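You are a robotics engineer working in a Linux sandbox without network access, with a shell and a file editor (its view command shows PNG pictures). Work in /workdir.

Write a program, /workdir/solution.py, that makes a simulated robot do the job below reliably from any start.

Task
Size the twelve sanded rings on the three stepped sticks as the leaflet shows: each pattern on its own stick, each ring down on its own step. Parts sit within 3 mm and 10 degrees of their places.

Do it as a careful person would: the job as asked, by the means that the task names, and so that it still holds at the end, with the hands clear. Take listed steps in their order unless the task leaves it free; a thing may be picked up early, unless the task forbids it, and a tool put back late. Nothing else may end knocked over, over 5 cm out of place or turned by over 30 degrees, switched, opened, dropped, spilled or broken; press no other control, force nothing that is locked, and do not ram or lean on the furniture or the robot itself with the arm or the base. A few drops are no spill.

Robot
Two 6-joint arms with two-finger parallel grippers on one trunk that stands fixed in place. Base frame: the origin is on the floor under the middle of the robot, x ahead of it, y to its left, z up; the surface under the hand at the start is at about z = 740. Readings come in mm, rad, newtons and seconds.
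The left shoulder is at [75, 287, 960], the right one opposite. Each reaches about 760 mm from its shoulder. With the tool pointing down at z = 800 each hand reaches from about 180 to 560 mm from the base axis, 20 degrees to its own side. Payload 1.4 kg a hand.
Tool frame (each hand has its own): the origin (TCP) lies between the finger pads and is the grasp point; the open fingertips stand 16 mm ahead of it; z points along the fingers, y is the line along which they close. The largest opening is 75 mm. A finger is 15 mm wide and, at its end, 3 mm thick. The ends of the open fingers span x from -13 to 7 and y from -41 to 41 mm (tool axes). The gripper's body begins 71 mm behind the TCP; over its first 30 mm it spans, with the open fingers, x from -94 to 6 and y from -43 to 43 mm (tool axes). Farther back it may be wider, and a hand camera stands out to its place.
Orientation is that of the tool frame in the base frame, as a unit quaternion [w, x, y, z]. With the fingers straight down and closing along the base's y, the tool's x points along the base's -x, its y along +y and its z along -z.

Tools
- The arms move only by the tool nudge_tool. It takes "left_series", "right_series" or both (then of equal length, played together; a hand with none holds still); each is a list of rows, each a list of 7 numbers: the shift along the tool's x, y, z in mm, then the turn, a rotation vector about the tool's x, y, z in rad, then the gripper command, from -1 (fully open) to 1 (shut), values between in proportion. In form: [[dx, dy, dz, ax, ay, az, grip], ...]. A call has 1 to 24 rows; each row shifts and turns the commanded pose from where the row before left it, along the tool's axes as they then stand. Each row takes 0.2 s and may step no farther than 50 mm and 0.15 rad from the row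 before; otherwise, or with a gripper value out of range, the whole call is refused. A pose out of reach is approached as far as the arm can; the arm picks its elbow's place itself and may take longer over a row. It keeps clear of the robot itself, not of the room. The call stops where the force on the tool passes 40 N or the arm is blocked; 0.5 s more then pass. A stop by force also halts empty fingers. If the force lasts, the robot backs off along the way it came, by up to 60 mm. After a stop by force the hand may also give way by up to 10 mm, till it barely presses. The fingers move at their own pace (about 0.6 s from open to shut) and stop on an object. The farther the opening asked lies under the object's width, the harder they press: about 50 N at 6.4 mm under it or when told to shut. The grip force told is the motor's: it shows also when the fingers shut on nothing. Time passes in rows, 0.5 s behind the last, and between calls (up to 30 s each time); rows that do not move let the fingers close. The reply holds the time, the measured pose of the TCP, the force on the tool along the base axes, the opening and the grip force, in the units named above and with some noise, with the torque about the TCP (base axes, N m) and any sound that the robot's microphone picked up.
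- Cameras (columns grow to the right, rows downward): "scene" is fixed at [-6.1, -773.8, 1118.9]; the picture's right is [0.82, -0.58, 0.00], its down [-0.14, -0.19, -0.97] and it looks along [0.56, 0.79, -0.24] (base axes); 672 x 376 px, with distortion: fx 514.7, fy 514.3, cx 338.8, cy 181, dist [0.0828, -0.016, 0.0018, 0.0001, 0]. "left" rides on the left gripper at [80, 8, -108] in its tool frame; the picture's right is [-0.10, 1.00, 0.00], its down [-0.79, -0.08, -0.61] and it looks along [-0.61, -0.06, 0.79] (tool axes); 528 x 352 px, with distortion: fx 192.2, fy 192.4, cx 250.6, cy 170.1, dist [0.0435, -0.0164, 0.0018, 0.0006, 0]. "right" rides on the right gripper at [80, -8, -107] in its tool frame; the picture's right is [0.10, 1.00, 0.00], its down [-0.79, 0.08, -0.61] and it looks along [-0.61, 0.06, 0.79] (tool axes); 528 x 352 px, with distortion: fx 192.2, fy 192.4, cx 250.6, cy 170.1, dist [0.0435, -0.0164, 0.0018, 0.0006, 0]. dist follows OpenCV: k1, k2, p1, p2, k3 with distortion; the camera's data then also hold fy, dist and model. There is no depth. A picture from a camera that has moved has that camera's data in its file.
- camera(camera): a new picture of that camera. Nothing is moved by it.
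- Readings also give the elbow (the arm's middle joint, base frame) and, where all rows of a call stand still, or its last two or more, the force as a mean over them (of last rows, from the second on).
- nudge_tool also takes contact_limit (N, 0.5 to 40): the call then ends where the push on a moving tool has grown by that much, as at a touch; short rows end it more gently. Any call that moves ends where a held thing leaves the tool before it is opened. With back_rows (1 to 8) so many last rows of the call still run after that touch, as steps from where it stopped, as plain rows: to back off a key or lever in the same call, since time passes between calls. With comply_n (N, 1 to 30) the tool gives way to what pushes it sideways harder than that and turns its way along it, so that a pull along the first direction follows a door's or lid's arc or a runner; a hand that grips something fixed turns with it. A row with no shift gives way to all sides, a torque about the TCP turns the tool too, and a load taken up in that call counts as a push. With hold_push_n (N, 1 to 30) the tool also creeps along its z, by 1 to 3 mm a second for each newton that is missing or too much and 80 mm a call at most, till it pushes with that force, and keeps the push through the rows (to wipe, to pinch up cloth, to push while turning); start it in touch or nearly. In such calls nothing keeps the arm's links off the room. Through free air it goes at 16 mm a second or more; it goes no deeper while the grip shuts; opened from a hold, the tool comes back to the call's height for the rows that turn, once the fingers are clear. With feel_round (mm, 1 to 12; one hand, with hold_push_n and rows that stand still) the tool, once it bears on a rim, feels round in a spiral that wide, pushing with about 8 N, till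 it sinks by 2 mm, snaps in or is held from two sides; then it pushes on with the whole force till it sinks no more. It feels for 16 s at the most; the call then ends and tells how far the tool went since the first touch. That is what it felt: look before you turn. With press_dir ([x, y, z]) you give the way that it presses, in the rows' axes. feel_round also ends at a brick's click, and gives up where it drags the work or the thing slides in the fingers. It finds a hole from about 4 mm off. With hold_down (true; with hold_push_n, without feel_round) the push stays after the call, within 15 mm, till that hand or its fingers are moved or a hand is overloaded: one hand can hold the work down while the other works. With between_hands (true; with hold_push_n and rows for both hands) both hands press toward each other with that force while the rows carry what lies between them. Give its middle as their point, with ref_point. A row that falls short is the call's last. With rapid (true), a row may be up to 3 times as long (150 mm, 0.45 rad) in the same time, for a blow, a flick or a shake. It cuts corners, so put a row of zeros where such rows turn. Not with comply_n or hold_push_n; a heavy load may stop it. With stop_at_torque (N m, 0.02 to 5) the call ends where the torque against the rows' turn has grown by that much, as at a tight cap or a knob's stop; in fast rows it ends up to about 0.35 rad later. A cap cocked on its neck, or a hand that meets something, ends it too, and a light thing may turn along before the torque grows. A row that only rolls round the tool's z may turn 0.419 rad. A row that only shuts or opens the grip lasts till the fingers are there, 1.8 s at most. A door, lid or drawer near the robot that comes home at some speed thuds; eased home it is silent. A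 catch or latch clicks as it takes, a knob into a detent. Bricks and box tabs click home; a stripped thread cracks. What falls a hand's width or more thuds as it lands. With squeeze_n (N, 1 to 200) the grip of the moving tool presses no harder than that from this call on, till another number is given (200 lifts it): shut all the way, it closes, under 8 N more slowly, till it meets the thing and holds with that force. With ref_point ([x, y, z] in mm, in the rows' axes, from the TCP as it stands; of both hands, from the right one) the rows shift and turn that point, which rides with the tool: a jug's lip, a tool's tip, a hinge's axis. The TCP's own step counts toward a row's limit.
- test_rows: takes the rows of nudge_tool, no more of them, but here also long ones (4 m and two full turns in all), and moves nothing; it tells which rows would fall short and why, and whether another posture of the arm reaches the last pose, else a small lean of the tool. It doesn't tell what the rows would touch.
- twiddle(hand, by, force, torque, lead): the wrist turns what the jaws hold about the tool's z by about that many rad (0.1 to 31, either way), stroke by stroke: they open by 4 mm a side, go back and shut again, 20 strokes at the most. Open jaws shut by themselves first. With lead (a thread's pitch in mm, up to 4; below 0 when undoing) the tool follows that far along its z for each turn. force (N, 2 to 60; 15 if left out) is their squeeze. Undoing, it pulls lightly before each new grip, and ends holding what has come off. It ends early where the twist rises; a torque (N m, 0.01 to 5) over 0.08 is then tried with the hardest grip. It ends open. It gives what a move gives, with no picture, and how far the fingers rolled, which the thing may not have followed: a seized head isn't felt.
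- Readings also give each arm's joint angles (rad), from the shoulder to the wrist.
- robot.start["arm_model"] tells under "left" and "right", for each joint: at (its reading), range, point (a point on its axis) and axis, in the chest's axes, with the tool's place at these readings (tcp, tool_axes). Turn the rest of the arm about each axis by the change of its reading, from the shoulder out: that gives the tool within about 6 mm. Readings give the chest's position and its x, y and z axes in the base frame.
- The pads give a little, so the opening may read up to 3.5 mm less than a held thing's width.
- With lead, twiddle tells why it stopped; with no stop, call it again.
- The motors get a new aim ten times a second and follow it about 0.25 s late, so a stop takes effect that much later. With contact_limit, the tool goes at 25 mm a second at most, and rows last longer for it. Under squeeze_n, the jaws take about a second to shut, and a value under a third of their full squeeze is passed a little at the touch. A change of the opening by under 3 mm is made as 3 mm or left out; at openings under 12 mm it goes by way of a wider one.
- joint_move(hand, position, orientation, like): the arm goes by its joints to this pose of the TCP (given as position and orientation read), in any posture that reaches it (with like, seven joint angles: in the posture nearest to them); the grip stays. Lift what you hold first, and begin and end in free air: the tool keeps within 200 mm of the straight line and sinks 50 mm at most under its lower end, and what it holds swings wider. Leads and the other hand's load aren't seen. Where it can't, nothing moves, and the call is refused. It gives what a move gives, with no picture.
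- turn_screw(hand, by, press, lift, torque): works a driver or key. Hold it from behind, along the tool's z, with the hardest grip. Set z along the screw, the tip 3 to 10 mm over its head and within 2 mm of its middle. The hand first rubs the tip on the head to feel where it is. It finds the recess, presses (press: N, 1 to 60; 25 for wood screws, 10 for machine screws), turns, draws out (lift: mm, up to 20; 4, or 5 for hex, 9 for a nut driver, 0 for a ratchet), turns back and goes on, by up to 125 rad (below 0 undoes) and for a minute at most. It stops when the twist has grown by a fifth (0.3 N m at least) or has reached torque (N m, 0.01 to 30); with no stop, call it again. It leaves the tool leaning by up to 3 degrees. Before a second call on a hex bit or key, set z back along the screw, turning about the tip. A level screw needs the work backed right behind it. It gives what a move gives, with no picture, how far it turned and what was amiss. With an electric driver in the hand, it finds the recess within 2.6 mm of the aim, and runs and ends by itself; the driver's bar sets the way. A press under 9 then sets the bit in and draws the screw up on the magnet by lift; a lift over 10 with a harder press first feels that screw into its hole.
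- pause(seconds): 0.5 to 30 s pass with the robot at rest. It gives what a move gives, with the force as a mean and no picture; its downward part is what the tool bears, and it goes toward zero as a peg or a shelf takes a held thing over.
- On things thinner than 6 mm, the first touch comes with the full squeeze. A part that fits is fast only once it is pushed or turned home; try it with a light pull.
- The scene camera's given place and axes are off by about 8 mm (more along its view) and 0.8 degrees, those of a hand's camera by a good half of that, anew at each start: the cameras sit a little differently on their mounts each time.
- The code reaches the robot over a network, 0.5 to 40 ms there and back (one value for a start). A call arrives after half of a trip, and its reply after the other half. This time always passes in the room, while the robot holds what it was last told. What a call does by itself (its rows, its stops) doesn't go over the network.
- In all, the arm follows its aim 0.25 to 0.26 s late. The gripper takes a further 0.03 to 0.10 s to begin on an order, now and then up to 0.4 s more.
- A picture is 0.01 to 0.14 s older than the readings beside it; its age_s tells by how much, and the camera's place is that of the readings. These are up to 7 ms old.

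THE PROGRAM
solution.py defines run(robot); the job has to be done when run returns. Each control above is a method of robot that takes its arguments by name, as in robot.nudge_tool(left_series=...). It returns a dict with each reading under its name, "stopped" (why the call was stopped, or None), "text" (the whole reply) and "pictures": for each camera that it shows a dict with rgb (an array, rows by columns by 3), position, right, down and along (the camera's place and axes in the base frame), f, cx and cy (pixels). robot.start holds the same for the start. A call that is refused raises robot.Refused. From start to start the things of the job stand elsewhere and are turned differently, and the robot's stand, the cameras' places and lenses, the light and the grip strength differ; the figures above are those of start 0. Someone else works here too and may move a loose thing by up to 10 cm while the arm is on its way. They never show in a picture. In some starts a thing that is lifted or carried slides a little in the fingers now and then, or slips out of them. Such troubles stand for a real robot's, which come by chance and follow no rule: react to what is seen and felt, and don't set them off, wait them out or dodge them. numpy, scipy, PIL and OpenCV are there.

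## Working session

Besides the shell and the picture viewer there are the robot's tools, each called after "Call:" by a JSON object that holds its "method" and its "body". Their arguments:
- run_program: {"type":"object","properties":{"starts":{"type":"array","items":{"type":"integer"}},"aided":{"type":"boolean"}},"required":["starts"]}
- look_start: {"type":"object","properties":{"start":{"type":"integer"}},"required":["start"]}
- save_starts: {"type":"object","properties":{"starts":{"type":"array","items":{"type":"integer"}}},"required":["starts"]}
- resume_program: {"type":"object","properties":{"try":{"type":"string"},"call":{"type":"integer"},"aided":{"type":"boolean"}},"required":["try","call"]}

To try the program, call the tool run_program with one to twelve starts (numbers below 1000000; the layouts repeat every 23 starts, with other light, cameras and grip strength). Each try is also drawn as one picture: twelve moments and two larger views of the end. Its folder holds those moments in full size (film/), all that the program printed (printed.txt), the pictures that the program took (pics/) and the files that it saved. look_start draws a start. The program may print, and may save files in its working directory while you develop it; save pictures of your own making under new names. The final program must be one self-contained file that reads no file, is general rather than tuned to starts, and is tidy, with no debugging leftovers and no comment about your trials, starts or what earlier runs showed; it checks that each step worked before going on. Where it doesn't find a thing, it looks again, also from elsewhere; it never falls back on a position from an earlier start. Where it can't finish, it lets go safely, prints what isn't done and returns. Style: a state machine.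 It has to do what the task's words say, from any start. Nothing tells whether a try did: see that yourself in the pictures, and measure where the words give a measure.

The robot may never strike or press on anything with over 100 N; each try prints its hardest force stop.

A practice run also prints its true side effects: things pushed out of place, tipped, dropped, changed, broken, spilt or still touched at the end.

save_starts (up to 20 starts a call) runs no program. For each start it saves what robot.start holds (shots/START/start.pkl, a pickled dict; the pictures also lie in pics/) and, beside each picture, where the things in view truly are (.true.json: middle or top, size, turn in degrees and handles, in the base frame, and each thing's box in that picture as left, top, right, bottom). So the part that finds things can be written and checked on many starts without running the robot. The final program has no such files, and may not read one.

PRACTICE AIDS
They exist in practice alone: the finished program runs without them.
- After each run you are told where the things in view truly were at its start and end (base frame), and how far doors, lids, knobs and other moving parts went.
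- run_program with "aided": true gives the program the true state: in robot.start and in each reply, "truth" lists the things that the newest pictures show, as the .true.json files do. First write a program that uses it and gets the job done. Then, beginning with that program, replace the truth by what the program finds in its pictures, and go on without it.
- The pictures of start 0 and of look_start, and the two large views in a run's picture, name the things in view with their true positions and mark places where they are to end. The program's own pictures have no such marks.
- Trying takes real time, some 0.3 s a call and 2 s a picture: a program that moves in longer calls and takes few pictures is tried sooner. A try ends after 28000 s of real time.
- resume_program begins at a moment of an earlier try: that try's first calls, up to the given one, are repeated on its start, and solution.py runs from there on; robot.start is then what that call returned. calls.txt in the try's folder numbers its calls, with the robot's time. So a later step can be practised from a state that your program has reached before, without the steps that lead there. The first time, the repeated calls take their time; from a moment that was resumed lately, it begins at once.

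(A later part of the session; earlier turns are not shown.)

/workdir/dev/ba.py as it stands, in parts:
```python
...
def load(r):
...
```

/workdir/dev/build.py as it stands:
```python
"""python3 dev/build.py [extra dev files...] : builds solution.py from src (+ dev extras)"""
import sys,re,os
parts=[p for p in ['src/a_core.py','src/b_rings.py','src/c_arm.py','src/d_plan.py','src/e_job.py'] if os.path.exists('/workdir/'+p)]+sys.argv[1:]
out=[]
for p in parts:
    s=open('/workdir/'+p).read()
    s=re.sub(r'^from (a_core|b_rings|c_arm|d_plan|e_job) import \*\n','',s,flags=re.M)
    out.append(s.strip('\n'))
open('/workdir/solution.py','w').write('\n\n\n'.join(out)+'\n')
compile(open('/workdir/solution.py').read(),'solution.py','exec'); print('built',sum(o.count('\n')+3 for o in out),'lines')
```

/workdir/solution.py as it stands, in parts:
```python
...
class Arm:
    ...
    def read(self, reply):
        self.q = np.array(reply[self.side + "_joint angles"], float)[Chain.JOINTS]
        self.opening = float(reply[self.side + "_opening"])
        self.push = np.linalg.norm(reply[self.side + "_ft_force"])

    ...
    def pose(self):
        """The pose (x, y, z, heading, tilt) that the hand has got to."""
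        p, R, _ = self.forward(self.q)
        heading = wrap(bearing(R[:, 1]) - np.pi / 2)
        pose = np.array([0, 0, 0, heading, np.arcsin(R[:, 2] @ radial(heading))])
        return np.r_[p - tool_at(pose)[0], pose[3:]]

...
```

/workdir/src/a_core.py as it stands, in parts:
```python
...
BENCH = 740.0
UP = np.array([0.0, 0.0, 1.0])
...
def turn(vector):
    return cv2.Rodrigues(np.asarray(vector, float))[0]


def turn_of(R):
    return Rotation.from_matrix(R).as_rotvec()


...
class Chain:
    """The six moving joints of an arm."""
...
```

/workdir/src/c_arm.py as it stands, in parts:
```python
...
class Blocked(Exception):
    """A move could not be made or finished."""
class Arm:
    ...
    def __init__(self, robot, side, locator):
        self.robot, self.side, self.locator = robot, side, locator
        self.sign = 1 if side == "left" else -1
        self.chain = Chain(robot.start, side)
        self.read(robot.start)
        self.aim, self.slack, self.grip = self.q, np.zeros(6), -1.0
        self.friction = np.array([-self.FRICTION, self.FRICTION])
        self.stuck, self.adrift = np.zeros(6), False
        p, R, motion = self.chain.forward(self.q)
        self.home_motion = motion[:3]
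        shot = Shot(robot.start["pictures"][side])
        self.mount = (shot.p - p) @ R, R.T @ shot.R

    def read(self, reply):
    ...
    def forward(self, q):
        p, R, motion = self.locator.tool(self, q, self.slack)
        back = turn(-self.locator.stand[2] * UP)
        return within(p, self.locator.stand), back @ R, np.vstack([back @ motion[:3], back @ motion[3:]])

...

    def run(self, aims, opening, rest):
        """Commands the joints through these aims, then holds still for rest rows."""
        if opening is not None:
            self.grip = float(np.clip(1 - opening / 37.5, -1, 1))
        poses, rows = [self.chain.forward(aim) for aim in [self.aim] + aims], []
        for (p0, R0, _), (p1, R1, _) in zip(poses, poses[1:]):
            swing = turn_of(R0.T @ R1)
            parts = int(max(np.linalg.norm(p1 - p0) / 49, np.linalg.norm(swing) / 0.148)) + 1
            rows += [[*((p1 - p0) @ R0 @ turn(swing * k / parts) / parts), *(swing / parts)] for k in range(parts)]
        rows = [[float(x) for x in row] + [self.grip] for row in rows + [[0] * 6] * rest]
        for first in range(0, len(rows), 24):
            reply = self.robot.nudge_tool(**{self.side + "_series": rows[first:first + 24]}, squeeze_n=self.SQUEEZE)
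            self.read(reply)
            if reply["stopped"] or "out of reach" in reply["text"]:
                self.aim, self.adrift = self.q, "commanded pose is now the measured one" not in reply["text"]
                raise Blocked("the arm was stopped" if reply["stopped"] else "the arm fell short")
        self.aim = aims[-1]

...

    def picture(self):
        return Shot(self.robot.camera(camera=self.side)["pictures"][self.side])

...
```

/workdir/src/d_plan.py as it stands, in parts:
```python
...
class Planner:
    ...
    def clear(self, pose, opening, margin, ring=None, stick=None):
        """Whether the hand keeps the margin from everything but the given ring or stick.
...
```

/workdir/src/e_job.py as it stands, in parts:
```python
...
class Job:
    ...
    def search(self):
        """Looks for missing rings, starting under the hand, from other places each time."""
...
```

```bash
cd /workdir; for s in 203 206; do echo == $s; grep -B4 -A7 "RAISED" runs/019_start$s/log.txt | grep -v "choose ->" | cut -c1-130 | head -62; done
```

```text
== 203
1062 1805s check -> face_stone at [-30.2 -93.3 106.3] [14.7 40.1] op 34.0 F 3 T [ -0.  -84.3  84.5] tilt 1 stone 170
1063 1805s    stone seen -10.7 str 0.71 True
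1067 1811s    gauge z 88 w 19.0 off [1.3 0.6 0.1]
1069 1814s face_stone -> check at [  1.3 -82.4  87.8] [20.1 40.1] op 34.0 F 1 T [  0.  -85.   84.5] tilt 1 stone -180
1101 1860s check RAISED Blocked('the hand does not come to the height to feel at') [  1.6 -84.3 109.1]
1103 1863s recover -> check at [ -6.7 -86.3 142.8] [15.2 41.9] op 40.5 F 3 
1105 1868s    gauge z 99 w 15.0 off [3.  0.8 1.5]
1112 1877s    gauge z 88 w 19.0 off [0.  1.1 0.7]
1114 1881s check -> face_stone at [-31.5 -94.5 107.8] [14.8 40.1] op 34.0 F 4 T [ -0.  -84.8  84.5] tilt 1 stone -174
1115 1881s    stone seen 4.6 str 0.68 True
1115 1881s face_stone -> tick_off at [-31.5 -94.5 107.7] [14.8 40.1] op 34.0 F 4 T [ -0.  -84.8  84.5] tilt 1 stone -174
1139 1913s    gauge z 88 w 19.0 off [-0.5  1.3 -1.2]
--
1191 2003s aim -> choose at [-233.9 -177.4   81.7] [18.4 46.1] op 33.7 F 2 T [-236.  -181.    -0.2] tilt 0
1202 2018s grasp -> thread at [-237.1 -179.6   32.6] [18.5 45.9] op 19.0 F 2 
1214 2035s thread RAISED Blocked('the ring does not go down the stick') [  9.4   5.7 128.4]
1215 2036s recover -> set_down at [ -0.3   1.7 136. ] [27.2 45.2] op 19.0 F 2 
1223 2048s set_down -> let_go at [-203.    14.2    1.4] [40.1 48.7] op 19.0 F 3 
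1226 2052s let_go -> choose at [-205.7   10.2   81.5] [40.1 48.6] op 34.0 F 2 T [-202.    15.     0.8] tilt 0
1236 2066s grasp -> thread at [-202.2   16.3   31.9] [40.2 45.6] op 19.0 F 3 
1252 2087s thread -> seat at [  1.6   0.7 106.7] [27.2 45.1] op 19.0 F 1 T [  1.    1.  106.8] tilt 0
1254 2090s seat -> check at [-0.2  0.3 88.7] [27.2 44.9] op 34.0 F 1 
== 206
867 1435s grasp -> thread at [-93.3 122.3  28.1] [-14.6  45.2] op 20.9 F 2 
880 1452s thread -> seat at [ 1.5 -0.6 91.2] [-22.8  49.7] op 20.9 F 5 T [ 1.  -1.  91.8] tilt 0
882 1456s seat -> check at [ 1.8  0.  77.4] [-22.8  49.6] op 36.1 F 2 
914 1497s check RAISED Blocked('the hand does not come to the height to feel at') [ 3.8 -1.2 96.4]
916 1500s recover -> check at [ -7.6   2.9 126.3] [-22.8  51.2] op 39.6 F 4 
919 1506s    gauge z 84 w 15.9 off [ 2.6  1.4 -0.2]
926 1516s    gauge z 72 w 20.9 off [ 1.  -0.5  0.7]
928 1519s check -> tick_off at [-29.2  12.   93. ] [-22.7  50.7] op 36.1 F 4 T [ 0.   0.  67.8] tilt 1
964 1566s recover -> check at [ -6.5   3.2 117.7] [-22.7  51.6] op 39.8 F 5 
996 1608s check RAISED Blocked('the hand does not come to the height to feel at') [  3.5  -1.2 100.3]
998 1612s recover -> check at [ -3.7   1.3 137.4] [-22.8  52.2] op 39.8 F 5 
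1020 1644s    gauge z 84 w 15.9 off [ 1.4 -1.6  1.7]
1026 1652s    gauge z 72 w 20.9 off [ 0.7 -0.3  0. ]
1028 1656s check -> tick_off at [-28.5  12.2  98.3] [-22.6  50.8] op 36.1 F 3 T [ 0.   0.  67.8] tilt 1
1032 1661s    gauge z 72 w 21.2 off [-0.2  0.3  1.9]
1035 1669s WEDGE (-0.2, 1)
1049 1689s    gauge z 72 w 21.2 off [ 2.3 -1.2  1.1]
--
1121 1800s aim -> choose at [-152.9   68.8   75.8] [-22.2  46.1] op 35.9 F 2 T [-155.    72.     0.2] tilt 0
1130 1813s grasp -> thread at [-156.1   72.9   31.2] [-22.1  45.4] op 20.9 F 2 
1142 1828s thread RAISED Blocked('the ring does not go down the stick') [  4.   83.8 121. ]
1143 1830s recover -> set_down at [  7.1  82.6 149.7] [-15.8  46.2] op 20.9 F 2 
1148 1838s set_down -> let_go at [-253.   -39.7   -1.1] [-39.4  45.2] op 20.9 F 2 
1151 1842s let_go -> choose at [-254.7  -38.8   69.6] [-39.5  46.3] op 35.9 F 1 T [-255.   -39.     0.2] tilt 0
1158 1852s grasp -> thread at [-254.6  -40.2   33.3] [-39.7  46. ] op 20.9 F 2 
1170 1869s thread RAISED Blocked('the ring does not go down the stick') [  4.2  83.4 121.5]
1171 1870s recover -> set_down at [  8.3  82.7 148.5] [-15.7  46.6] op 20.9 F 3 
1178 1881s set_down -> let_go at [-252.5  -41.8    0.6] [-39.8  45.7] op 20.9 F 1 
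1181 1885s let_go -> choose at [-252.1  -42.2   73. ] [-39.9  46.5] op 35.9 F 1 T [-253.   -42.     0.2] tilt 0
1190 1897s grasp -> thread at [-249.7  -43.6   33.5] [-39.7  46.2] op 20.9 F 2 
1206 1919s thread -> seat at [ 2.6 84.2 90.7] [-15.6  44.9] op 20.9 F 5 T [ 1.  85.  89.2] tilt 6
1208 1922s seat -> check at [ 2.  84.1 76.6] [-15.7  45.3] op 35.9 F 2 
--
1237 1972s WEDGE (12.2, 8)
1240 1978s    gauge z 81 w 20.9 off [ 0.9 -0.9 -0.6]
1240 1978s check -> unwedge at [ 0.9 84.1 80.4] [-15.8  44.8] op 20.9 F 4 T [ 0.  85.  80.2] tilt 8
1242 1982s unwedge -> check at [ 1.2 83.8 90.6] [-15.8  44.6] op 35.9 F 2 
1274 2024s check RAISED Blocked('the hand does not come to the height to feel at') [ 2.3 83.9 90.7]
1276 2027s recover -> check at [ -8.2  86.7 122.5] [-15.7  46.1] op 39.8 F 3 
1280 2034s    gauge z 81 w 17.9 off [ 0.4 -1.6 -0.1]
1301 2062s    gauge z 72 w 20.9 off [ 1.9 -0.8  0.9]
1303 2065s check -> tick_off at [-30.4  93.7  93.7] [-15.7  45.9] op 35.9 F 4 T [ 0.  85.  67.2] tilt 0
1310 2074s    gauge z 72 w 20.9 off [ 1.1 -0.5  1.1]
1313 2081s WEDGE (11.2, 8)
1315 2086s    gauge z 81 w 20.9 off [ 1.5 -1.8  0.5]
--
1532 2444s aim -> choose at [-253.7  -34.    64.8] [-38.7  44.4] op 34.0 F 2 T [-252.   -40.    -0.2] tilt 0
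1537 2452s grasp -> thread at [-253.2  -40.8   29. ] [-39.9  45.3] op 18.9 F 4 
1549 2468s thread RAISED Blocked('the ring does not go down the stick') [  4.7  -2.4 123.3]
1550 2470s recover -> set_down at [  7.3  -3.7 147.1] [-22.8  51.7] op 18.9 F 2 
1558 2482s set_down -> let_go at [-251.1  -42.5    1.1] [-39.6  48.6] op 18.9 F 2 
1561 2485s let_go -> choose at [-255.2  -38.8   73.5] [-39.6  48.7] op 33.8 F 2 T [-252.   -42.    -0.2] tilt 0
1566 2494s grasp -> thread at [-250.5  -43.2   30.6] [-39.7  46.1] op 18.9 F 2 
1578 2510s thread RAISED Blocked('the ring does not go down the stick') [ 10.6  -5.1 130.4]
1579 2511s recover -> set_down at [  5.5  -3.1 145.2] [-22.8  51.3] op 18.9 F 4 
1587 2523s set_down -> let_go at [-251.6  -43.2    1.1] [-39.8  48.7] op 18.9 F 3 
1590 2526s let_go -> choose at [-254.8  -40.7   72.3] [-39.9  48.2] op 33.8 F 2 T [-252.   -43.    -0.2] tilt 0
1597 2537s grasp -> thread at [-251.   -43.8   30.1] [-39.7  45.8] op 18.9 F 2 
1613 2558s thread -> seat at [  1.3  -1.3 108.7] [-22.7  49.9] op 18.9 F 8 T [  2.    0.  109.8] tilt 2
1615 2562s seat -> check at [ 0.4 -1.4 92.8] [-22.9  50.2] op 33.8 F 4 
```

```bash
cd /workdir; cat > dev/rp.py <<'E'
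"""python3 dev/rp.py run i0 i1 [every]: re-runs the try's own solution.py on its recorded replies, printing poses and friction"""
import sys,pickle,os,numpy as np,tempfile
run,i0,i1=sys.argv[1],int(sys.argv[2]),int(sys.argv[3]); every=int(sys.argv[4]) if len(sys.argv)>4 else 0
L=pickle.load(open(f'/workdir/runs/{run}/log.pkl','rb')); G={}; exec(open(f'/workdir/runs/{run}/solution.py').read(),G); os.chdir(tempfile.mkdtemp())
class Stop(BaseException): pass
class Fake:
    class Refused(Exception): pass
    start=L[0][2]; i=0
    def __getattr__(s,n):
        def f(**k):
            s.i+=1
            if s.i>i1: raise Stop
            assert L[s.i][0]==n,(s.i,n); return L[s.i][2]
        return f
fk=Fake(); A=G['Arm']; fol=A.follow; fin=A.fingers; I=lambda v:' '.join('%3d'%round(x*1000) for x in v)
def follow(a,path,*x,**k):
    q0=a.q; fol(a,path,*x,**k)
    if every and fk.i>=i0 and fk.i//every!=getattr(a,'_n',-1): a._n=fk.i//every; print(fk.i,a.side,'lo',I(a.friction[0]),'| hi',I(a.friction[1]))
    if not every and fk.i>=i0:
        q=a.q; a.q=path[-1]; w=a.pose(); a.q=q
        print(fk.i,'want',w[:3].round(1),'got',a.pose()[:3].round(1),'ask',I((path[-1]-q0)[1:4]),'mov',I((q-q0)[1:4]),'lead',I((a.aim-q)[1:4]),'F%.0f'%a.push)
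def fingers(a,o):
    q0=a.q; r=fin(a,o)
    if not every and fk.i>=i0: print(fk.i,'fingers',o,r,a.pose()[:3].round(1),'lead',I((a.aim-a.q)[1:4]))
    return r
A.follow=follow; A.fingers=fingers; G['pickle']=type('P',(),{'dump':staticmethod(lambda *a:None)})
try: G['run'](fk)
except Stop: pass
E
python3 dev/rp.py 019_start203 0 1400 150; python3 dev/rp.py 019_start203 1069 1101
```

```text
1 right lo  -2 -17  -7  -8  -4  -4 | hi   2  17   7   8   4   4
7 left lo  -2 -17  -7  -8  -4  -4 | hi   2  17   7   8   4   4
150 right lo  -5 -20  -6 -16  -5  -3 | hi   2  18  15   8   4   5
246 left lo  -4 -16  -6  -7  -4  -6 | hi   2  17   9   7   3   4
300 left lo  -5 -22  -4 -14  -5  -6 | hi   2  17  11   9   3   4
386 right lo  -5 -26  -2  -9  -3  -3 | hi   1  18  18   1   4   5
450 right lo  -5 -26   3 -22  -4  -5 | hi   1  17  27  -3   4   6
561 left lo  -5 -23 -10  -5  -5  -6 | hi   2  17   6  12   3   4
600 left lo  -4 -22 -14  -8  -3  -6 | hi   4  17   2  13   5   5
661 right lo  -4 -29  14 -27  -2  -7 | hi   1  17  32 -17   6   6
751 right lo  -4 -30  20 -34  -1  -6 | hi   2   9  41 -19   6   5
785 left lo  -4 -21 -15   0  -3  -5 | hi   3  21   0  13   5   5
900 left lo  -3 -19 -23   4  -4  -5 | hi   3  21  -3  21   2   5
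974 right lo  -5 -31  22 -39  -1  -6 | hi   2   4  42 -21   6   5
1050 right lo  -5 -34  28 -37   0  -7 | hi   1   1  45 -20  10   5
1200 right lo  -5 -35  25 -32  -2 -10 | hi  -1   9  35 -16   9   2
1329 left lo  -3 -22 -16   3  -3  -8 | hi   3  20   2  17   4   4
1350 left lo  -3 -21 -15  -1  -3  -8 | hi   3  17   3  16   4   4
t 2333 calls 1401 cpu 41 {'aim': 16, 'face_stone': 11, 'unwedge': 6, 'set_down': 3, 'X the hand does not come to': 1, 'X the ring does not go down': 1}
1069 fingers 34.0 34.0 [  1.3 -82.4  87.8] lead -31  40 -28
1070 want [  0.9 -87.3  99.5] got [  2.6 -86.2  96.4] ask -19 -15  39 mov  -3 -33  45 lead -47  48 -27 F1
1071 want [  0.1 -84.9  99.2] got [  3.1 -84.3 101.1] ask -10   6   5 mov  -4 -10   9 lead -48  48 -26 F2
1072 want [  0.4 -84.9  99.4] got [  3.1 -84.3 101.1] ask  -4   9   2 mov   0   0   0 lead -46  41 -21 F1
1073 want [  0.4 -84.9  99.4] got [  3.2 -82.9 104. ] ask  -4   9   2 mov  -5   0   0 lead -41  41 -16 F3
1074 want [  0.1 -84.4  99.5] got [  2.8 -83.7 103.7] ask   0  12   0 mov   0   0   3 lead -40  44 -17 F3
1075 fingers 0 15.0 [  1.  -84.9 102.6] lead -31  43 -32
1076 fingers 34.0 34.0 [  1.  -84.9 102.6] lead -31  43 -32
1077 want [  0.  -85.  111.4] got [  1.7 -83.8 106.4] ask -19   1  12 mov  -4  -6   5 lead -46  39 -16 F5
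1078 want [ -0.  -84.8  99.4] got [  4.9 -82.3 106.1] ask  -3  34 -32 mov  -1  13 -31 lead -44  53 -34 F4
1079 want [  0.2 -84.5  99.4] got [  5.4 -83.5 106.1] ask   0  18   1 mov   0   0   0 lead -42  50 -30 F1
1080 want [  0.5 -85.3  99.4] got [  5.1 -82.9 106.1] ask   0  18   1 mov   0   0   0 lead -42  50 -26 F3
1081 want [  0.1 -84.9  99.6] got [  3.4 -83.4 105.5] ask   0  16   4 mov  -2   3   5 lead -39  45 -24 F2
1082 want [ -0.3 -85.  100. ] got [  3.4 -83.3 105.6] ask   0  15  -1 mov   0   0   0 lead -37  47 -28 F3
1083 fingers 0 12.6 [  3.5 -82.9 105.7] lead -31  44 -27
1084 fingers 34.0 33.7 [  3.6 -83.8 105.6] lead -31  44 -28
1085 want [  0.  -84.9 111.5] got [  0.4 -84.3 105.5] ask -11  -9  33 mov  -2  -3  19 lead -41  25  -9 F2
1086 want [ -0.  -84.6 100. ] got [  5.8 -82.8 106.6] ask   2  21 -25 mov   2   7 -34 lead -17  46 -24 F2
1087 want [  0.1 -85.1  99.6] got [  4.8 -83.3 105.4] ask   0  17   6 mov   0   3   1 lead -16  46 -16 F1
1088 want [  0.4 -85.  100.1] got [  1.2 -83.6 101.9] ask   2   9   8 mov   2   5   9 lead  -3  36 -14 F2
1089 want [  0.  -84.3  99.8] got [  1.8 -85.3 102.3] ask   3   1   4 mov   0   0   0 lead   1  33 -10 F3
1090 want [  0.5 -85.7  99.4] got [ -2.3 -85.6  93.5] ask   4   1   4 mov  15  -5  16 lead  -5  38 -20 F2
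1091 fingers 0 17.7 [ -2.8 -85.8  93.7] lead  -5  40 -26
1092 fingers 34.0 34.3 [ -4.8 -86.1  93.2] lead  -4  40 -35
1093 want [ -0.3 -84.8 109.8] got [ -1.3 -85.2 102.7] ask -25 -14   8 mov  -9 -21  14 lead -47  38 -27 F3
1094 want [ -0.2 -84.7  99.3] got [  5.2 -82.  108.4] ask  -7  34 -45 mov  -9  13 -44 lead -40  53 -34 F3
1095 want [ -0.5 -84.4 100. ] got [  3.7 -83.1 104.4] ask   0  23   0 mov   0  14  -9 lead -37  41 -24 F2
1096 want [ -0.2 -84.7  99.5] got [  3.1 -82.9 104.2] ask   0  12   4 mov   0   0   2 lead -36  44 -20 F3
1097 want [ -0.2 -84.8  99.6] got [  2.7 -83.2 103.9] ask   0  12   2 mov   0   0   2 lead -35  44 -20 F2
1098 want [ -0.1 -85.1  99.6] got [  3.1 -84.4 104. ] ask   0  11   0 mov   0   0   0 lead -34  43 -20 F1
1099 fingers 0 13.3 [  3.2 -84.6 104. ] lead -33  43 -22
1100 fingers 34.0 34.3 [  3.2 -84.6 104. ] lead -33  43 -22
1101 want [  0.2 -85.4 111.4] got [  1.6 -84.3 109.1] ask  -9 -20  43 mov  -2 -23  36 lead -41  35 -14 F2
t 1860 calls 1102 cpu 37 {'aim': 14, 'face_stone': 8, 'unwedge': 6, 'set_down': 2, 'X the hand does not come to': 1}
```

```bash
cd /workdir; for s in 1010 1011 1017; do python3 dev/rp.py 016_start$s 300 600 120 | grep -v "^t " | tail -4; echo; done; python3 - <<'E'
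import pickle,re,collections
L=pickle.load(open('/workdir/runs/019_start203/log.pkl','rb'))
c=collections.Counter()
for n,k,o in L[1:]:
    t=o['text'].split('clock')[0]; c[n+': '+re.sub(r'[-\d.]+','#',t)[:200]]+=1
for k,v in c.most_common(8): print(v,repr(k))
print(L[500][2]['text'][:900]); print(L[500][2].keys())
E
sed -n 100,103p runs/019_start203/calls.txt | cut -c1-400
```

```text
330 left lo  -4 -19  -9 -10  -6  -7 | hi   3  14   6  10   7   6
361 left lo  -4 -20  -9 -11  -6  -7 | hi   3  16   8   9   8   6
363 right lo  -2 -17 -14  -7  -4  -5 | hi   4  21   1  10   5   6
480 left lo  -5 -20  -8 -10  -6  -7 | hi   2  16   7   9   6   6

342 left lo  -3 -23  -6  -8  -3  -5 | hi   4  12   8  14   5   4
360 left lo  -3 -22  -6  -7  -3  -5 | hi   4  12   7  11   5   4
429 right lo  -4 -13 -26  10  -7  -4 | hi   3  27 -12  16   7   4
481 left lo  -3 -22  -6  -9  -4  -5 | hi   4  14   7  11   5   5

312 right lo  -2 -20   2 -18  -8  -4 | hi   4  12  16   2   4   4
360 left lo  -2 -20  -2 -14  -5  -4 | hi   4  13  14   0   5   4
393 right lo  -2 -20  -2 -13  -8  -4 | hi   4  15  14   3   5   4
480 left lo  -3 -21  -2 -16  -5  -5 | hi   4  11  15  -1   6   4

1330 'nudge_tool: '
96 'camera: taken'
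clock: 831.6
left_position: [307.3, 363.0, 1021.3]
left_orientation: [0.081, -0.005, 0.997, 0.012]
left_ft_force: [0.0, 0.2, -0.4]
left_mean force: [0.17, 0.11, -0.16]
left_moment: [-0.03, -0.04, -0.01]
left_opening: 40.1
left_grip_force: 0.1
left_joint angles: [-0.222, -0.038, 0.0, 1.682, 1.333, 1.56, -0.211]
left_elbow: [70.1, 302.0, 1224.0]
right_position: [618.9, -9.2, 819.3]
right_orientation: [0.392, -0.224, 0.887, 0.095]
right_ft_force: [-1.0, -0.8, 0.4]
right_mean force: [-1.56, -0.63, 0.18]
right_moment: [-0.01, 0.0, -0.02]
right_opening: 23.1
right_grip_force: 13.9
right_joint angles: [0.48, 1.018, 0.0, 1.134, 0.157, 1.566, -0.014]
right_elbow: [277.0, -187.0, 1098.9]
right joints allow a turn about the tool's z of: [2.094, -2.094]
chest position: [-0.0, 0.0, 960.1]
chest axes: [[1.0, 0.0, 0.0], [0.0, 1.0, 0.0], [0.0, 0.0, 1.0]]
dict_keys(['stopped', 'text', 'clock', 'left_position', 'left_orientation', 'left_ft_force', 'left_mean force', 'left_moment', 'left_opening', 'left_grip_force', 'left_joint angles', 'left_elbow', 'right_position', 'right_orientation', 'right_ft_force', 'right_mean force', 'right_moment', 'right_opening', 'right_grip_force', 'right_joint angles', 'right_elbow', "right joints allow a turn about the tool's z of", 'chest position', 'chest axes', 'truth', 'pictures'])
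100 155.4 s nudge_tool
101 157.8 s nudge_tool
102 159.3 s nudge_tool
103 161.3 s nudge_tool
```

```bash
cd /workdir; cat > dev/d2.py <<'E'
import pickle,sys,numpy as np
from scipy.spatial.transform import Rotation as Ro
np.set_printoptions(precision=1,suppress=True,linewidth=200)
L=pickle.load(open(f'/workdir/runs/{sys.argv[1]}/log.pkl','rb')); side=sys.argv[2]
def pose(o): w,x,y,z=o[side+'_orientation']; return np.array(o[side+'_position'],float),Ro.from_quat([x,y,z,w]).as_matrix()
def integ(nd=None,nw=None,f=0):
    p,R=pose(L[0][2]); out=[]
    for i,(n,k,o) in enumerate(L):
        if n=='nudge_tool' and side+'_series' in k:
            for r in k[side+'_series']:
                d=np.array(r[:3]); w=np.array(r[3:6])
                if nd is not None: d=d.round(nd)
                if nw is not None: w=w.round(nw)
                p=p+R@Ro.from_rotvec(w*f).as_matrix()@d; R=R@Ro.from_rotvec(w).as_matrix()
            pm,Rm=pose(o); out.append(np.r_[i,pm-p,1000*Ro.from_matrix(Rm@R.T).as_rotvec()])
    return np.array(out)
if __name__=='__main__':
  for name,a in dict(exact={},r13=dict(nd=1,nw=3),r24=dict(nd=2,nw=4),half=dict(f=.5)).items():
    E=integ(**a); print(name,'sd',E[:,1:].std(0))
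    if name=='exact':
        for c in np.array_split(E,10): print('  ',np.median(c,0))
E
python3 dev/d2.py 019_start203 right; python3 dev/d2.py 016_start1011 right
```

```text
exact sd [ 2.7  2.5  9.5  8.9 15.9  4.8]
   [85.   0.8  0.1  4.5  2.7 -3.7  0.7]
   [172.    1.1   2.    7.1   6.4  -8.1   1.1]
   [395.    1.7   1.9   6.4   6.1  -4.5   1.4]
   [482.    2.7   2.3   9.2   4.7  -6.    1.6]
   [667.    3.5   1.6   9.8   8.3  -2.4   1.4]
   [756.    3.3   3.8   7.2   8.9  -0.4   2.3]
   [1033.     3.2    3.4    3.8    8.6   -0.7    1.5]
   [1117.     3.1    3.5    5.5    7.8    3.1    0.4]
   [1202.     2.9    4.1    6.8    9.6   -2.5    1.9]
   [1287.     1.9    4.8   10.    10.5   -4.3   -1.2]
r13 sd [ 2.7  2.2  9.4  9.4 18.3  7.9]
r24 sd [ 2.7  2.4  9.5  8.9 15.9  5. ]
half sd [43.6 12.3 18.6  8.9 15.9  4.8]
exact sd [ 2.7  1.9  9.3  7.5 15.1  6.5]
   [32.   0.2 -1.   1.7  3.2  1.5 -4.2]
   [74.5 -0.8 -1.   3.9  3.8 -3.2 -1.9]
   [162.5  -0.8  -2.1   5.1  -1.1  -7.8  -2.7]
   [183.5  -1.2  -1.1  -7.2  -2.   13.7   2.1]
   [235.5  -3.    0.4   1.2   3.4   3.5  -0.8]
   [295.5  -1.7  -1.2   5.    1.5  -7.1  -2.4]
   [315.   -1.7  -2.6   1.6  -1.3  -7.1  -3.5]
   [334.   -1.   -0.1   6.2   2.  -11.2  -2.4]
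   [443.   -2.7  -0.9   4.9   1.3  -0.4   2.3]
   [464.   -1.8  -0.5   3.9   2.1  -6.1  -0.9]
r13 sd [ 2.7  1.9 10.1  9.  17.8  6.6]
r24 sd [ 2.7  1.9  9.3  7.4 15.2  6.4]
half sd [12.6  5.7 20.6  7.5 15.1  6.5]
```

```bash
cd /workdir/dev; cat > d3.py <<'E'
import sys,pickle,numpy as np,importlib
R={}
for run,side in [('019_start203','right'),('019_start203','left'),('019_start206','left'),('019_start208','left'),('016_start1011','right'),('018_start1017','left'),('018_start1017','right')]:
    sys.argv=['',run,side]; import d2; importlib.reload(d2)
    E=d2.integ(); out=[]
    for name,a in dict(d1=dict(nd=1),d2=dict(nd=2),w3=dict(nw=3),w4=dict(nw=4),f=dict(f=.01)).items():
        D=E-d2.integ(**a); c=[1,2] if name[0] in 'df' else [4,6]
        x=(D[:,c]-D[:,c].mean(0)).ravel(); y=(E[:,c]-E[:,c].mean(0)).ravel(); out.append('%s %.2f (r %.2f)'%(name,x@y/(x@x),np.corrcoef(x,y)[0,1]))
    print(run,side,' | '.join(out)); print('    ',np.array([np.median(c[:,1:3],0) for c in np.array_split(E,8)]).T.round(1).tolist())
L=pickle.load(open('/workdir/runs/017_start201/log.pkl','rb'))
for i,(n,k,o) in enumerate(L):
    if n=='joint_move':
        h=k['hand']; p=[x for x in L[:i] if 'clock' in x[2] and h+'_position' in x[2]][-1][2]
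        print(i,repr(o['text'].split('clock')[0]),'dt %.1f'%(o['clock']-p['clock']),np.round(k['position'],1),p[h+'_position'],o[h+'_position'])
E
python3 d3.py
```

```text
019_start203 right d1 0.86 (r 0.43) | d2 12.90 (r 0.29) | w3 0.15 (r 0.12) | w4 0.18 (r 0.02) | f -1.18 (r -0.28)
     [[0.5, 1.5, 2.0, 3.3, 3.1, 3.3, 2.9, 1.9], [0.4, 2.1, 1.7, 1.7, 3.8, 3.4, 4.0, 4.8]]
019_start203 left d1 0.94 (r 0.17) | d2 -0.14 (r -0.00) | w3 0.13 (r 0.19) | w4 -0.30 (r -0.02) | f -0.50 (r -0.11)
     [[0.5, 1.2, 0.1, -0.5, 0.7, 0.6, 1.0, 1.2], [0.7, 0.6, 1.2, -0.0, 1.2, 2.2, 0.8, 0.8]]
019_start206 left d1 1.03 (r 0.53) | d2 17.87 (r 0.37) | w3 0.02 (r 0.05) | w4 0.18 (r 0.02) | f -0.73 (r -0.23)
     [[1.6, 3.5, 3.4, 2.8, 3.9, 3.9, 4.3, 2.4], [0.4, 0.1, -0.9, -0.1, -2.2, -3.0, -3.6, -4.0]]
019_start208 left d1 0.62 (r 0.34) | d2 2.76 (r 0.14) | w3 -0.21 (r -0.37) | w4 1.07 (r 0.16) | f 0.87 (r 0.31)
     [[0.3, 1.0, -0.4, -0.3, -0.7, 0.2, -2.9, -2.1], [-0.0, 0.3, 0.3, 0.9, 2.0, 3.2, 2.2, 2.2]]
016_start1011 right d1 0.96 (r 0.20) | d2 -0.89 (r -0.01) | w3 -0.27 (r -0.11) | w4 3.04 (r 0.11) | f 1.00 (r 0.08)
     [[-0.6, -0.9, -0.6, -1.5, -1.9, -0.7, -2.0, -2.3], [-0.5, -1.3, -1.0, -0.0, -1.0, -1.7, 0.7, -0.5]]
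018_start1017 left d1 0.86 (r 0.28) | d2 -8.93 (r -0.18) | w3 0.07 (r 0.11) | w4 -0.88 (r -0.11) | f 0.85 (r 0.12)
     [[-0.2, -1.3, 0.8, 0.3, -0.1, -1.1, -1.3, -1.0], [-1.0, -1.0, -2.2, -2.8, -2.5, -1.6, -1.2, -2.4]]
018_start1017 right d1 1.13 (r 0.35) | d2 3.53 (r 0.15) | w3 -0.04 (r -0.08) | w4 0.51 (r 0.04) | f -1.11 (r -0.20)
     [[-0.3, -0.2, 2.0, 1.7, 2.6, 2.1, 1.1, 2.1], [0.2, 0.6, 1.4, 1.5, 0.2, -0.1, -0.8, -1.1]]
155 '' dt 0.7 [619.   28.1 868.4] [619.0, 27.7, 868.5] [619.3, 28.1, 869.3]
430 '' dt 0.8 [ 307.5 -357.6 1018. ] [307.5, -358.0, 1018.1] [307.5, -357.9, 1017.8]
549 '' dt 0.8 [542.5  64.3 808.4] [542.3, 64.1, 808.5] [542.1, 63.6, 809.1]
```

```bash
cd /workdir; python3 - <<'E'
p='src/c_arm.py'; s=open(p).read()
old=s[s.index("    def run(self, aims, opening, rest):"):s.index("    def picture(self):")]
new='''    def rows_to(self, aim):
        """Rows that take the commanded pose to an aim, each making up for the rounding of the last."""
        (p, R), (goal, axes, _), rows = self.command, self.chain.forward(aim), []
        parts = int(max(np.linalg.norm(goal - p) / 49, np.linalg.norm(turn_of(R.T @ axes)) / 0.148)) + 1
        for left in range(parts, 0, -1):
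            shift, swing = ((goal - p) @ R / left).round(1), (turn_of(R.T @ axes) / left).round(4)
            p, R = p + R @ shift, R @ turn(swing)
            rows.append(shift.tolist() + swing.tolist())
        self.aim, self.command = aim, (p, R)
        return rows

    def run(self, aims, opening, rest):
        """Commands the joints through these aims, then holds still for rest rows."""
        if opening is not None:
            self.grip = float(np.clip(1 - opening / 37.5, -1, 1))
        rows = [row for aim in aims for row in self.rows_to(aim)] + [[0.0] * 6] * rest
        self.adrift = True
        for first in range(0, len(rows), 24):
            series = [row + [self.grip] for row in rows[first:first + 24]]
            reply = self.robot.nudge_tool(**{self.side + "_series": series}, squeeze_n=self.SQUEEZE)
            self.read(reply)
            if reply["stopped"] or "out of reach" in reply["text"]:
                if "commanded pose is now the measured one" in reply["text"]:
                    self.rest()
                raise Blocked("the arm was stopped" if reply["stopped"] else "the arm fell short")
        self.adrift = False

    def rest(self):
        """Notes that the commanded pose is the one that was read."""
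        self.aim, self.command, self.adrift = self.q, self.chain.forward(self.q)[:2], False

    def anchor(self):
        """Makes the commanded pose known again after a move that fell short."""
        if self.adrift:
            self.rest()
            p, R = self.command
            x, y, z, w = Rotation.from_matrix(R).as_quat().tolist()
            self.read(self.robot.joint_move(hand=self.side, position=(p + BENCH * UP).tolist(),
                                            orientation=[w, x, y, z], like=np.insert(self.q, 2, 0).tolist()))

'''
s=s.replace(old,new)
s=s.replace("""        self.aim, self.slack, self.grip = self.q, np.zeros(6), -1.0
        self.friction = np.array([-self.FRICTION, self.FRICTION])
        self.stuck, self.adrift = np.zeros(6), False
        p, R, motion = self.chain.forward(self.q)
""","""        p, R, motion = self.chain.forward(self.q)
        self.aim, self.command, self.adrift, self.grip = self.q, (p, R), False, -1.0
        self.friction = np.array([-self.FRICTION, self.FRICTION])
        self.slack, self.stuck = np.zeros(6), np.zeros(6)
""")
open(p,'w').write(s)
E
python3 dev/build.py dev/x3.py dev/trace.py
```

```text
built 1406 lines
```

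Call:
{"method": "run_program", "body": {"starts": [203,206], "aided": true}}

```text
start 203: the program ran to its end; ended at 2126 s after 1231 calls; force stops 0; side effects: none; picture: runs/020_start203/film.png
truly, at the start (base frame, mm): largest plain band middle [359.0, -86.0, 745.0], turned 9.0 degrees; large plain band middle [516.0, 163.0, 745.0], turned 7.0 degrees; medium plain band middle [607.0, 203.0, 745.0], turned 143.0 degrees; small plain band middle [537.0, 30.0, 745.0], turned -163.0 degrees; largest beaded band middle [361.0, 14.0, 746.0], turned 37.0 degrees; large beaded band middle [553.0, -76.0, 747.0], turned 131.0 degrees; medium beaded band middle [409.0, 274.0, 746.0], turned -159.0 degrees; small beaded band middle [389.0, -191.0, 746.0], turned -25.0 degrees; largest turquoise ring middle [505.0, -183.0, 746.0], turned -164.0 degrees; large turquoise ring middle [463.0, -1.0, 746.0], turned 53.0 degrees; medium turquoise ring middle [580.0, -264.0, 745.0], turned 41.0 degrees; small turquoise ring middle [585.0, 256.0, 745.0], turned 138.0 degrees; emery drum middle [462.0, -445.0, 774.0], turned -90.0 degrees; steel flange middle [462.0, -505.0, 765.0], turned -90.0 degrees; hard felt wheel middle [462.0, -570.0, 772.0], turned -90.0 degrees; black capacitor middle [557.0, -480.0, 756.0], turned -84.0 degrees
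truly, at the end (base frame, mm): largest plain band middle [625.0, 75.0, 779.0], turned 43.0 degrees; large plain band middle [625.0, 75.0, 795.0], turned 0.0 degrees; medium plain band middle [625.0, 75.0, 812.0], turned 128.0 degrees; small plain band middle [625.0, 75.0, 829.0], turned -157.0 degrees; largest beaded band middle [625.0, -10.0, 780.0], turned 29.0 degrees; large beaded band middle [625.0, -10.0, 797.0], turned 139.0 degrees; medium beaded band middle [625.0, -10.0, 814.0], turned 174.0 degrees; small beaded band middle [625.0, -10.0, 831.0], turned -18.0 degrees; largest turquoise ring middle [623.0, -95.0, 779.0], turned -88.0 degrees; large turquoise ring middle [623.0, -95.0, 796.0], turned -88.0 degrees; medium turquoise ring middle [623.0, -95.0, 813.0], turned -89.0 degrees; small turquoise ring middle [623.0, -95.0, 830.0], turned -92.0 degrees; emery drum middle [462.0, -445.0, 774.0], turned -90.0 degrees; steel flange middle [462.0, -505.0, 765.0], turned -90.0 degrees; hard felt wheel middle [462.0, -570.0, 772.0], turned -90.0 degrees; brass thumb nut middle [557.0, -360.0, 748.0], turned 90.0 degrees
w - w - - - w - - - - - w w - -
t 2126 calls 1232 cpu 39 {'aim': 16, 'face_stone': 8, 'unwedge': 5, 'set_down': 2}

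start 206: the program ran to its end; ended at 2261 s after 1342 calls; force stops 0; side effects: none; picture: runs/020_start206/film.png
truly, at the start (base frame, mm): largest plain band middle [376.0, -163.0, 745.0], turned -17.0 degrees; large plain band middle [638.0, -226.0, 745.0], turned 45.0 degrees; medium plain band middle [520.0, 112.0, 745.0], turned -92.0 degrees; small plain band middle [516.0, -84.0, 745.0], turned -84.0 degrees; largest beaded band middle [380.0, 81.0, 746.0], turned -19.0 degrees; large beaded band middle [542.0, 209.0, 747.0], turned -35.0 degrees; medium beaded band middle [583.0, 163.0, 747.0], turned -4.0 degrees; small beaded band middle [567.0, -268.0, 746.0], turned 92.0 degrees; largest turquoise ring middle [522.0, 54.0, 746.0], turned -60.0 degrees; large turquoise ring middle [419.0, -75.0, 745.0], turned -89.0 degrees; medium turquoise ring middle [372.0, 32.0, 745.0], turned -157.0 degrees; small turquoise ring middle [431.0, 99.0, 745.0], turned 62.0 degrees; emery drum middle [512.0, -395.0, 774.0], turned -90.0 degrees; brass thumb nut middle [607.0, -310.0, 748.0], turned 90.0 degrees; steel flange middle [512.0, -455.0, 765.0], turned -90.0 degrees
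truly, at the end (base frame, mm): largest plain band middle [675.0, 125.0, 779.0], turned 29.0 degrees; large plain band middle [675.0, 125.0, 795.0], turned 98.0 degrees; medium plain band middle [675.0, 125.0, 812.0], turned -83.0 degrees; small plain band middle [675.0, 125.0, 829.0], turned -68.0 degrees; largest beaded band middle [675.0, 40.0, 780.0], turned 3.0 degrees; large beaded band middle [675.0, 40.0, 797.0], turned -48.0 degrees; medium beaded band middle [675.0, 40.0, 814.0], turned -24.0 degrees; small beaded band middle [675.0, 40.0, 831.0], turned 155.0 degrees; largest turquoise ring middle [673.0, -45.0, 779.0], turned -91.0 degrees; large turquoise ring middle [673.0, -45.0, 796.0], turned -91.0 degrees; medium turquoise ring middle [673.0, -45.0, 813.0], turned -89.0 degrees; small turquoise ring middle [673.0, -45.0, 830.0], turned -88.0 degrees; emery drum middle [512.0, -395.0, 774.0], turned -90.0 degrees; steel flange middle [512.0, -455.0, 765.0], turned -90.0 degrees; hard felt wheel middle [512.0, -520.0, 772.0], turned -90.0 degrees; brass thumb nut middle [607.0, -368.0, 748.0], turned 90.0 degrees
- w - w w w - - w w - - w w - - w - w
t 2261 calls 1343 cpu 38 {'aim': 15, 'face_stone': 10, 'unwedge': 11, 'set_down': 3}
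```

```bash
cd /workdir; python3 dev/rp.py 020_start203 300 1230 300| grep -v "^t "; python3 dev/rp.py 020_start206 600 1340 300| grep -v "^t "; python3 dev/d2.py 020_start203 right | head -11 | tail -10; grep -h "gauge z" runs/020*/log.txt | python3 -c "
import sys,re,numpy as np
o=np.array([re.search(r'off \[(.*)\]',l)[1].split() for l in sys.stdin],float); print(len(o),o.mean(0).round(2),o.std(0).round(2))"; grep -h -B1 "check -> unwedge" runs/020*/log.txt | grep -o "T .*" | tr '\n' ';'
```

```text
300 left lo  -4 -21  -9 -13  -3  -4 | hi   3  19   6  10   4   4
350 right lo  -4 -22  -9   2  -4  -4 | hi   1  23   5  11   3   6
601 left lo  -4 -25  -5 -10  -2  -4 | hi   3  18  11   5   5   6
627 right lo  -5 -21 -16  -2  -4  -7 | hi   2  24   9  12   5   6
901 left lo  -4 -24  -8  -2  -2  -4 | hi   3  20  11   6   6   6
934 right lo  -4 -22 -16  -9  -5  -7 | hi   2  22  11  12   6   5
1200 left lo  -5 -23  -8  -9  -3  -4 | hi   3  15  12   5   6   6
w - w - - - w - - - - - w w - -
600 left lo  -2 -27  -3 -14  -3  -5 | hi   4  17  12   2   4   5
689 right lo  -4 -24  -5 -12 -10  -4 | hi   3  18   8   5   9   6
900 left lo  -2 -25   6 -20  -4  -5 | hi   4  19  18  -2   2   5
1052 right lo  -3 -28   2  -8 -12  -2 | hi   5  15  17   0   9  10
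1200 left lo  -2 -25  15 -26  -5  -5 | hi   4  20  25 -10   3   4
   [79.   0.5  0.5  4.8  3.9 -6.4  2. ]
   [146.   -0.    0.    5.4   2.6  -6.8   0.7]
   [216.    1.1   1.2   7.    7.9 -10.4   1.9]
   [397.    0.8   0.8   7.1   6.9 -12.1  -0.3]
   [466.   -0.1  -0.2   5.4   4.5  -4.2   0.4]
   [636.5   0.6   0.2   6.3   6.1  -7.6   0.4]
   [708.5   1.   -0.1   6.7   4.4  -7.2  -0.1]
   [975.5   1.2   0.3   7.4   6.   -9.9  -1.3]
   [1043.5    0.1   -0.1    4.9    4.8   -4.3    1.5]
   [1109.5    0.1    0.2    6.5    6.    -5.8    3.7]
262 [ 0.42 -0.19 -0.41] [1.19 0.88 1.36]
T [ -0.  -84.9  44.5] tilt 7 stone -176;T [ 0.  85.  45.2] tilt 8;T [ 0.  85.  61.2] tilt 5;T [-1.   0.  97.8] tilt 10;T [-1.   0.  97.8] tilt 10;T [ 0.   0.  44.8] tilt 7;T [ 0.  85.  45.2] tilt 7;T [ 0.  85.  45.2] tilt 8;T [ 0.  85.  45.2] tilt 7;T [ 0.  85.  45.2] tilt 7;T [ 0.  85.  63.2] tilt 8;T [ 0.  85.  62.2] tilt 8;T [ 0.  85.  79.2] tilt 8;T [ 0.  85.  79.2] tilt 8;T [ 1.   0.  97.8] tilt 8;T [ 0.  85.  97.2] tilt 8;
```

```bash
cd /workdir; python3 dev/d2.py 020_start206 left | head -11; python3 - <<'E'
import sys,pickle,numpy as np
sys.path.insert(0,'/workdir/dev'); sys.argv=['','020_start206','left']
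import d2
E=d2.integ(); L=d2.L
q=np.array([L[int(i)][2]['left_joint angles'] for i in E[:,0]]); P=np.array([L[int(i)][2]['left_position'] for i in E[:,0]])
for c in np.array_split(np.arange(len(E)),24): print(int(E[c[0],0]),np.median(E[c,1:3],0),'q2 %.2f'%np.median(q[c,3]),np.median(P[c],0).round(0))
E
```

```text
exact sd [  6.7   2.9  16.4  34.3 116.5   5.2]
   [188.    0.2   0.    5.1  -0.   -3.8  -1.3]
   [276.    0.9  -1.2   7.6  -2.9  -9.8  -4.8]
   [362.    0.7  -0.4   6.   -1.3  -4.9  -1.5]
   [543.    1.   -0.5   6.7  -3.8  -7.3  -0.9]
   [647.    0.2   0.3   6.3  -1.1  -3.1  -0.4]
   [855.   -0.2   2.9  -7.7  63.6 221.2   3.5]
   [942.   -1.3   2.   -5.3  66.  233.6   0.2]
   [1029.    -3.1    2.8    2.3   63.9  226.6    2.2]
   [1213.5    3.7    2.   -10.7   67.1  228.1    4. ]
   [1300.5    2.3    2.    -1.9   67.3  223.7    2.4]
7 [-0.6 -0.1] q2 1.46 [482.  85. 870.]
182 [1.  0.5] q2 0.92 [669.  38. 805.]
218 [ 1.1 -0.9] q2 0.93 [670.  40. 801.]
254 [ 0.2 -0.8] q2 1.01 [670. 123. 806.]
292 [ 1.4 -2.1] q2 1.03 [670. 125. 801.]
328 [ 0.6 -0. ] q2 1.02 [670. 123. 803.]
365 [ 0.7 -0.4] q2 1.00 [670.  74. 818.]
497 [ 1.  -1.2] q2 0.92 [670.  40. 818.]
533 [1.6 0.3] q2 0.92 [668.  38. 816.]
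586 [ 0.1 -1.9] q2 1.01 [670. 125. 815.]
623 [1.1 0.4] q2 1.00 [670. 123. 821.]
659 [-1.2  2.3] q2 1.01 [669. 124. 816.]
817 [0.8 4.2] q2 0.88 [668.  38. 842.]
853 [-0.8  2.5] q2 0.89 [668.  40. 836.]
887 [-1.2  1.6] q2 0.96 [669. 114. 838.]
924 [-1.6  2.3] q2 0.98 [670. 125. 836.]
959 [-0.9  1.8] q2 0.98 [670. 125. 838.]
994 [-2.   2.2] q2 0.99 [669. 125. 831.]
1031 [-21.2   8.5] q2 1.70 [424.   0. 768.]
1166 [3.8 1.3] q2 0.85 [669.  40. 850.]
1201 [3.9 2.3] q2 0.85 [669.  40. 851.]
1236 [2.3 2.9] q2 0.89 [668.  40. 848.]
1273 [2.3 2.4] q2 0.95 [669. 124. 849.]
1308 [3.2 1.5] q2 0.95 [670. 125. 853.]
```

```bash
cd /workdir; grep -n -B2 -A2 '!!\|recover' runs/020_start206/log.txt | cut -c1-260; python3 - <<'E'
import sys,pickle,numpy as np
L=pickle.load(open('/workdir/runs/020_start206/log.pkl','rb'))
for i,(n,k,o) in enumerate(L):
    if i and (n not in('camera','nudge_tool') or (n=='nudge_tool' and o['text'].split('clock')[0])): print(i,n,o['text'].split('clock')[0],o['left_joint angles'],o['left_position'])
E
```

```text
191-667 1127s check -> tick_off at [-32.9  93.4  73.1] [-15.8  45.1] op 38.0 F 4 T [ 0.  85.  50.2] tilt 1
192-674 1136s    gauge z 54 w 22.8 off [ 2.4 -1.6  2.2]
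193:675 1138s    !! stopped in row 5 (left hand): the held thing left the tool; the commanded pose is now the measured one clock: 1137.6 left_position: [671.5, 124.4, 835.7] left_orientation: [0.389, 0.13, 0.911, -0.037] left_ft_force: [-1.2, 0.4, -2.0] left_m
194:677 1141s recover -> check at [ -9.9  90.2 104.7] [-15.4  46.1] op 39.8 F 4 
195-680 1147s    gauge z 64 w 20.0 off [0.1 0.7 0.6]
196-684 1153s    gauge z 54 w 23.0 off [-1.   1.1 -2.8]
```

```bash
cd /workdir; cat > dev/d4.py <<'E'
import pickle,sys,glob,numpy as np
sys.path.insert(0,'/workdir/src')
from a_core import *
np.set_printoptions(precision=1,suppress=True,linewidth=200)
def quat(v): w,x,y,z=v; return Rotation.from_quat([x,y,z,w]).as_matrix()
for run in sys.argv[1:]:
  L=pickle.load(open(f'/workdir/runs/{run}/log.pkl','rb'))
  for side in('left','right'):
    ch=Chain(L[0][2],side); fk=lambda o:ch.forward(np.array(o[side+'_joint angles'])[Chain.JOINTS])[:2]
    p,R=fk(L[0][2]); seg=[]; why='start'; fe=[]
    def flush():
        if len(seg)>25: S=np.array(seg); print(run,side,why,len(S),(np.percentile(S,15,0)+np.percentile(S,85,0))/2)
        seg.clear()
    for i,(n,k,o) in enumerate(L):
        if n=='nudge_tool' and side+'_series' in k:
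            for r in k[side+'_series']: p=p+R@np.round(r[:3],1); R=R@turn(r[3:6])
            pm,Rm=fk(o); fe.append(np.r_[pm+BENCH*UP-o[side+'_position'],1000*turn_of(Rm@quat(o[side+'_orientation']).T)])
            if o['stopped']: flush(); why='stop@%d'%i; p,R=pm,Rm
            else: seg.append(np.r_[pm-p,1000*turn_of(Rm@R.T)])
        if n=='joint_move' and k['hand']==side: flush(); why='jm@%d'%i; p,R=k['position']-BENCH*UP,quat(k['orientation'])
    flush()
print('fk err',np.mean(fe,0),np.std(fe,0))
E
python3 dev/d4.py 020_start206 017_start201 017_start202 017_start203 017_start204
```

```text
020_start206 left start 400 [ 0.7  0.1  0.3  1.5  1.  -1.4]
020_start206 left stop@675 427 [0.6 0.4 1.9 2.5 4.9 2.6]
020_start206 right start 417 [ 2.2 -2.4  1.  -4.3 -4.3 -3.4]
017_start201 left start 34 [ 0.3  0.9 -0.5  0.3  4.2  0.5]
017_start201 left jm@155 123 [ 0.   0.4  0.1 -0.8  2.6  1.8]
017_start201 left jm@549 33 [ 0.  -0.   0.4  1.   1.8  0.8]
017_start201 right start 57 [ 0.2 -1.  -0.4  0.2  2.6 -2.6]
017_start201 right stop@111 184 [-0.2  0.7 -2.8 -2.5  1.   0.5]
017_start201 right jm@430 77 [-0.3  0.8 -0.2  2.6  4.7  0.7]
017_start202 left start 27 [-0.3  0.4  0.6 -1.9  1.8  2. ]
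017_start202 left jm@134 67 [-0.1  1.1 -0.3  2.3  3.5 -1.1]
017_start202 left stop@263 32 [-0.7 -2.5  3.3 -9.3 -9.6 -3.7]
017_start202 left jm@298 183 [ 0.5  0.3  1.8 -0.8 -2.8  0.3]
017_start202 right start 135 [ 0.5 -0.4  0.1  0.2  1.2 -1.7]
017_start202 right jm@351 66 [ 0.3 -0.3  0.3  1.5 -1.3  0.4]
017_start203 left start 181 [-0.1  5.2 -3.   5.5  4.7  6. ]
017_start203 left jm@417 58 [ 0.2 -0.2  2.6  0.  -0.3 -0.8]
017_start203 left jm@545 103 [ 0.1  0.2  0.1 -0.5  1.  -1.1]
017_start203 right start 59 [-1.2  0.7  0.3 -2.8  3.1  1.8]
017_start203 right stop@106 84 [ 0.2 -0.2 -0.4  3.4 -2.4 -0.4]
017_start203 right jm@298 182 [ 0.2 -0.5  1.1 -1.5 -0.  -0.8]
017_start204 left start 49 [-0.7  0.2  0.4 -0.1  2.2 -1.6]
017_start204 left jm@145 156 [ 0.1  0.7 -0.3  2.8  0.5  1. ]
017_start204 right start 215 [-0.2 -0.1  0.3  2.1  2.8 -2.5]
017_start204 right stop@454 74 [ 1.1  0.2 -6.  17.   1.5 -1.1]
fk err [ 0.1 -0.2  0.1  0.1 -0.   0.1] [0.3 0.3 0.4 1.1 1.1 1.2]
```

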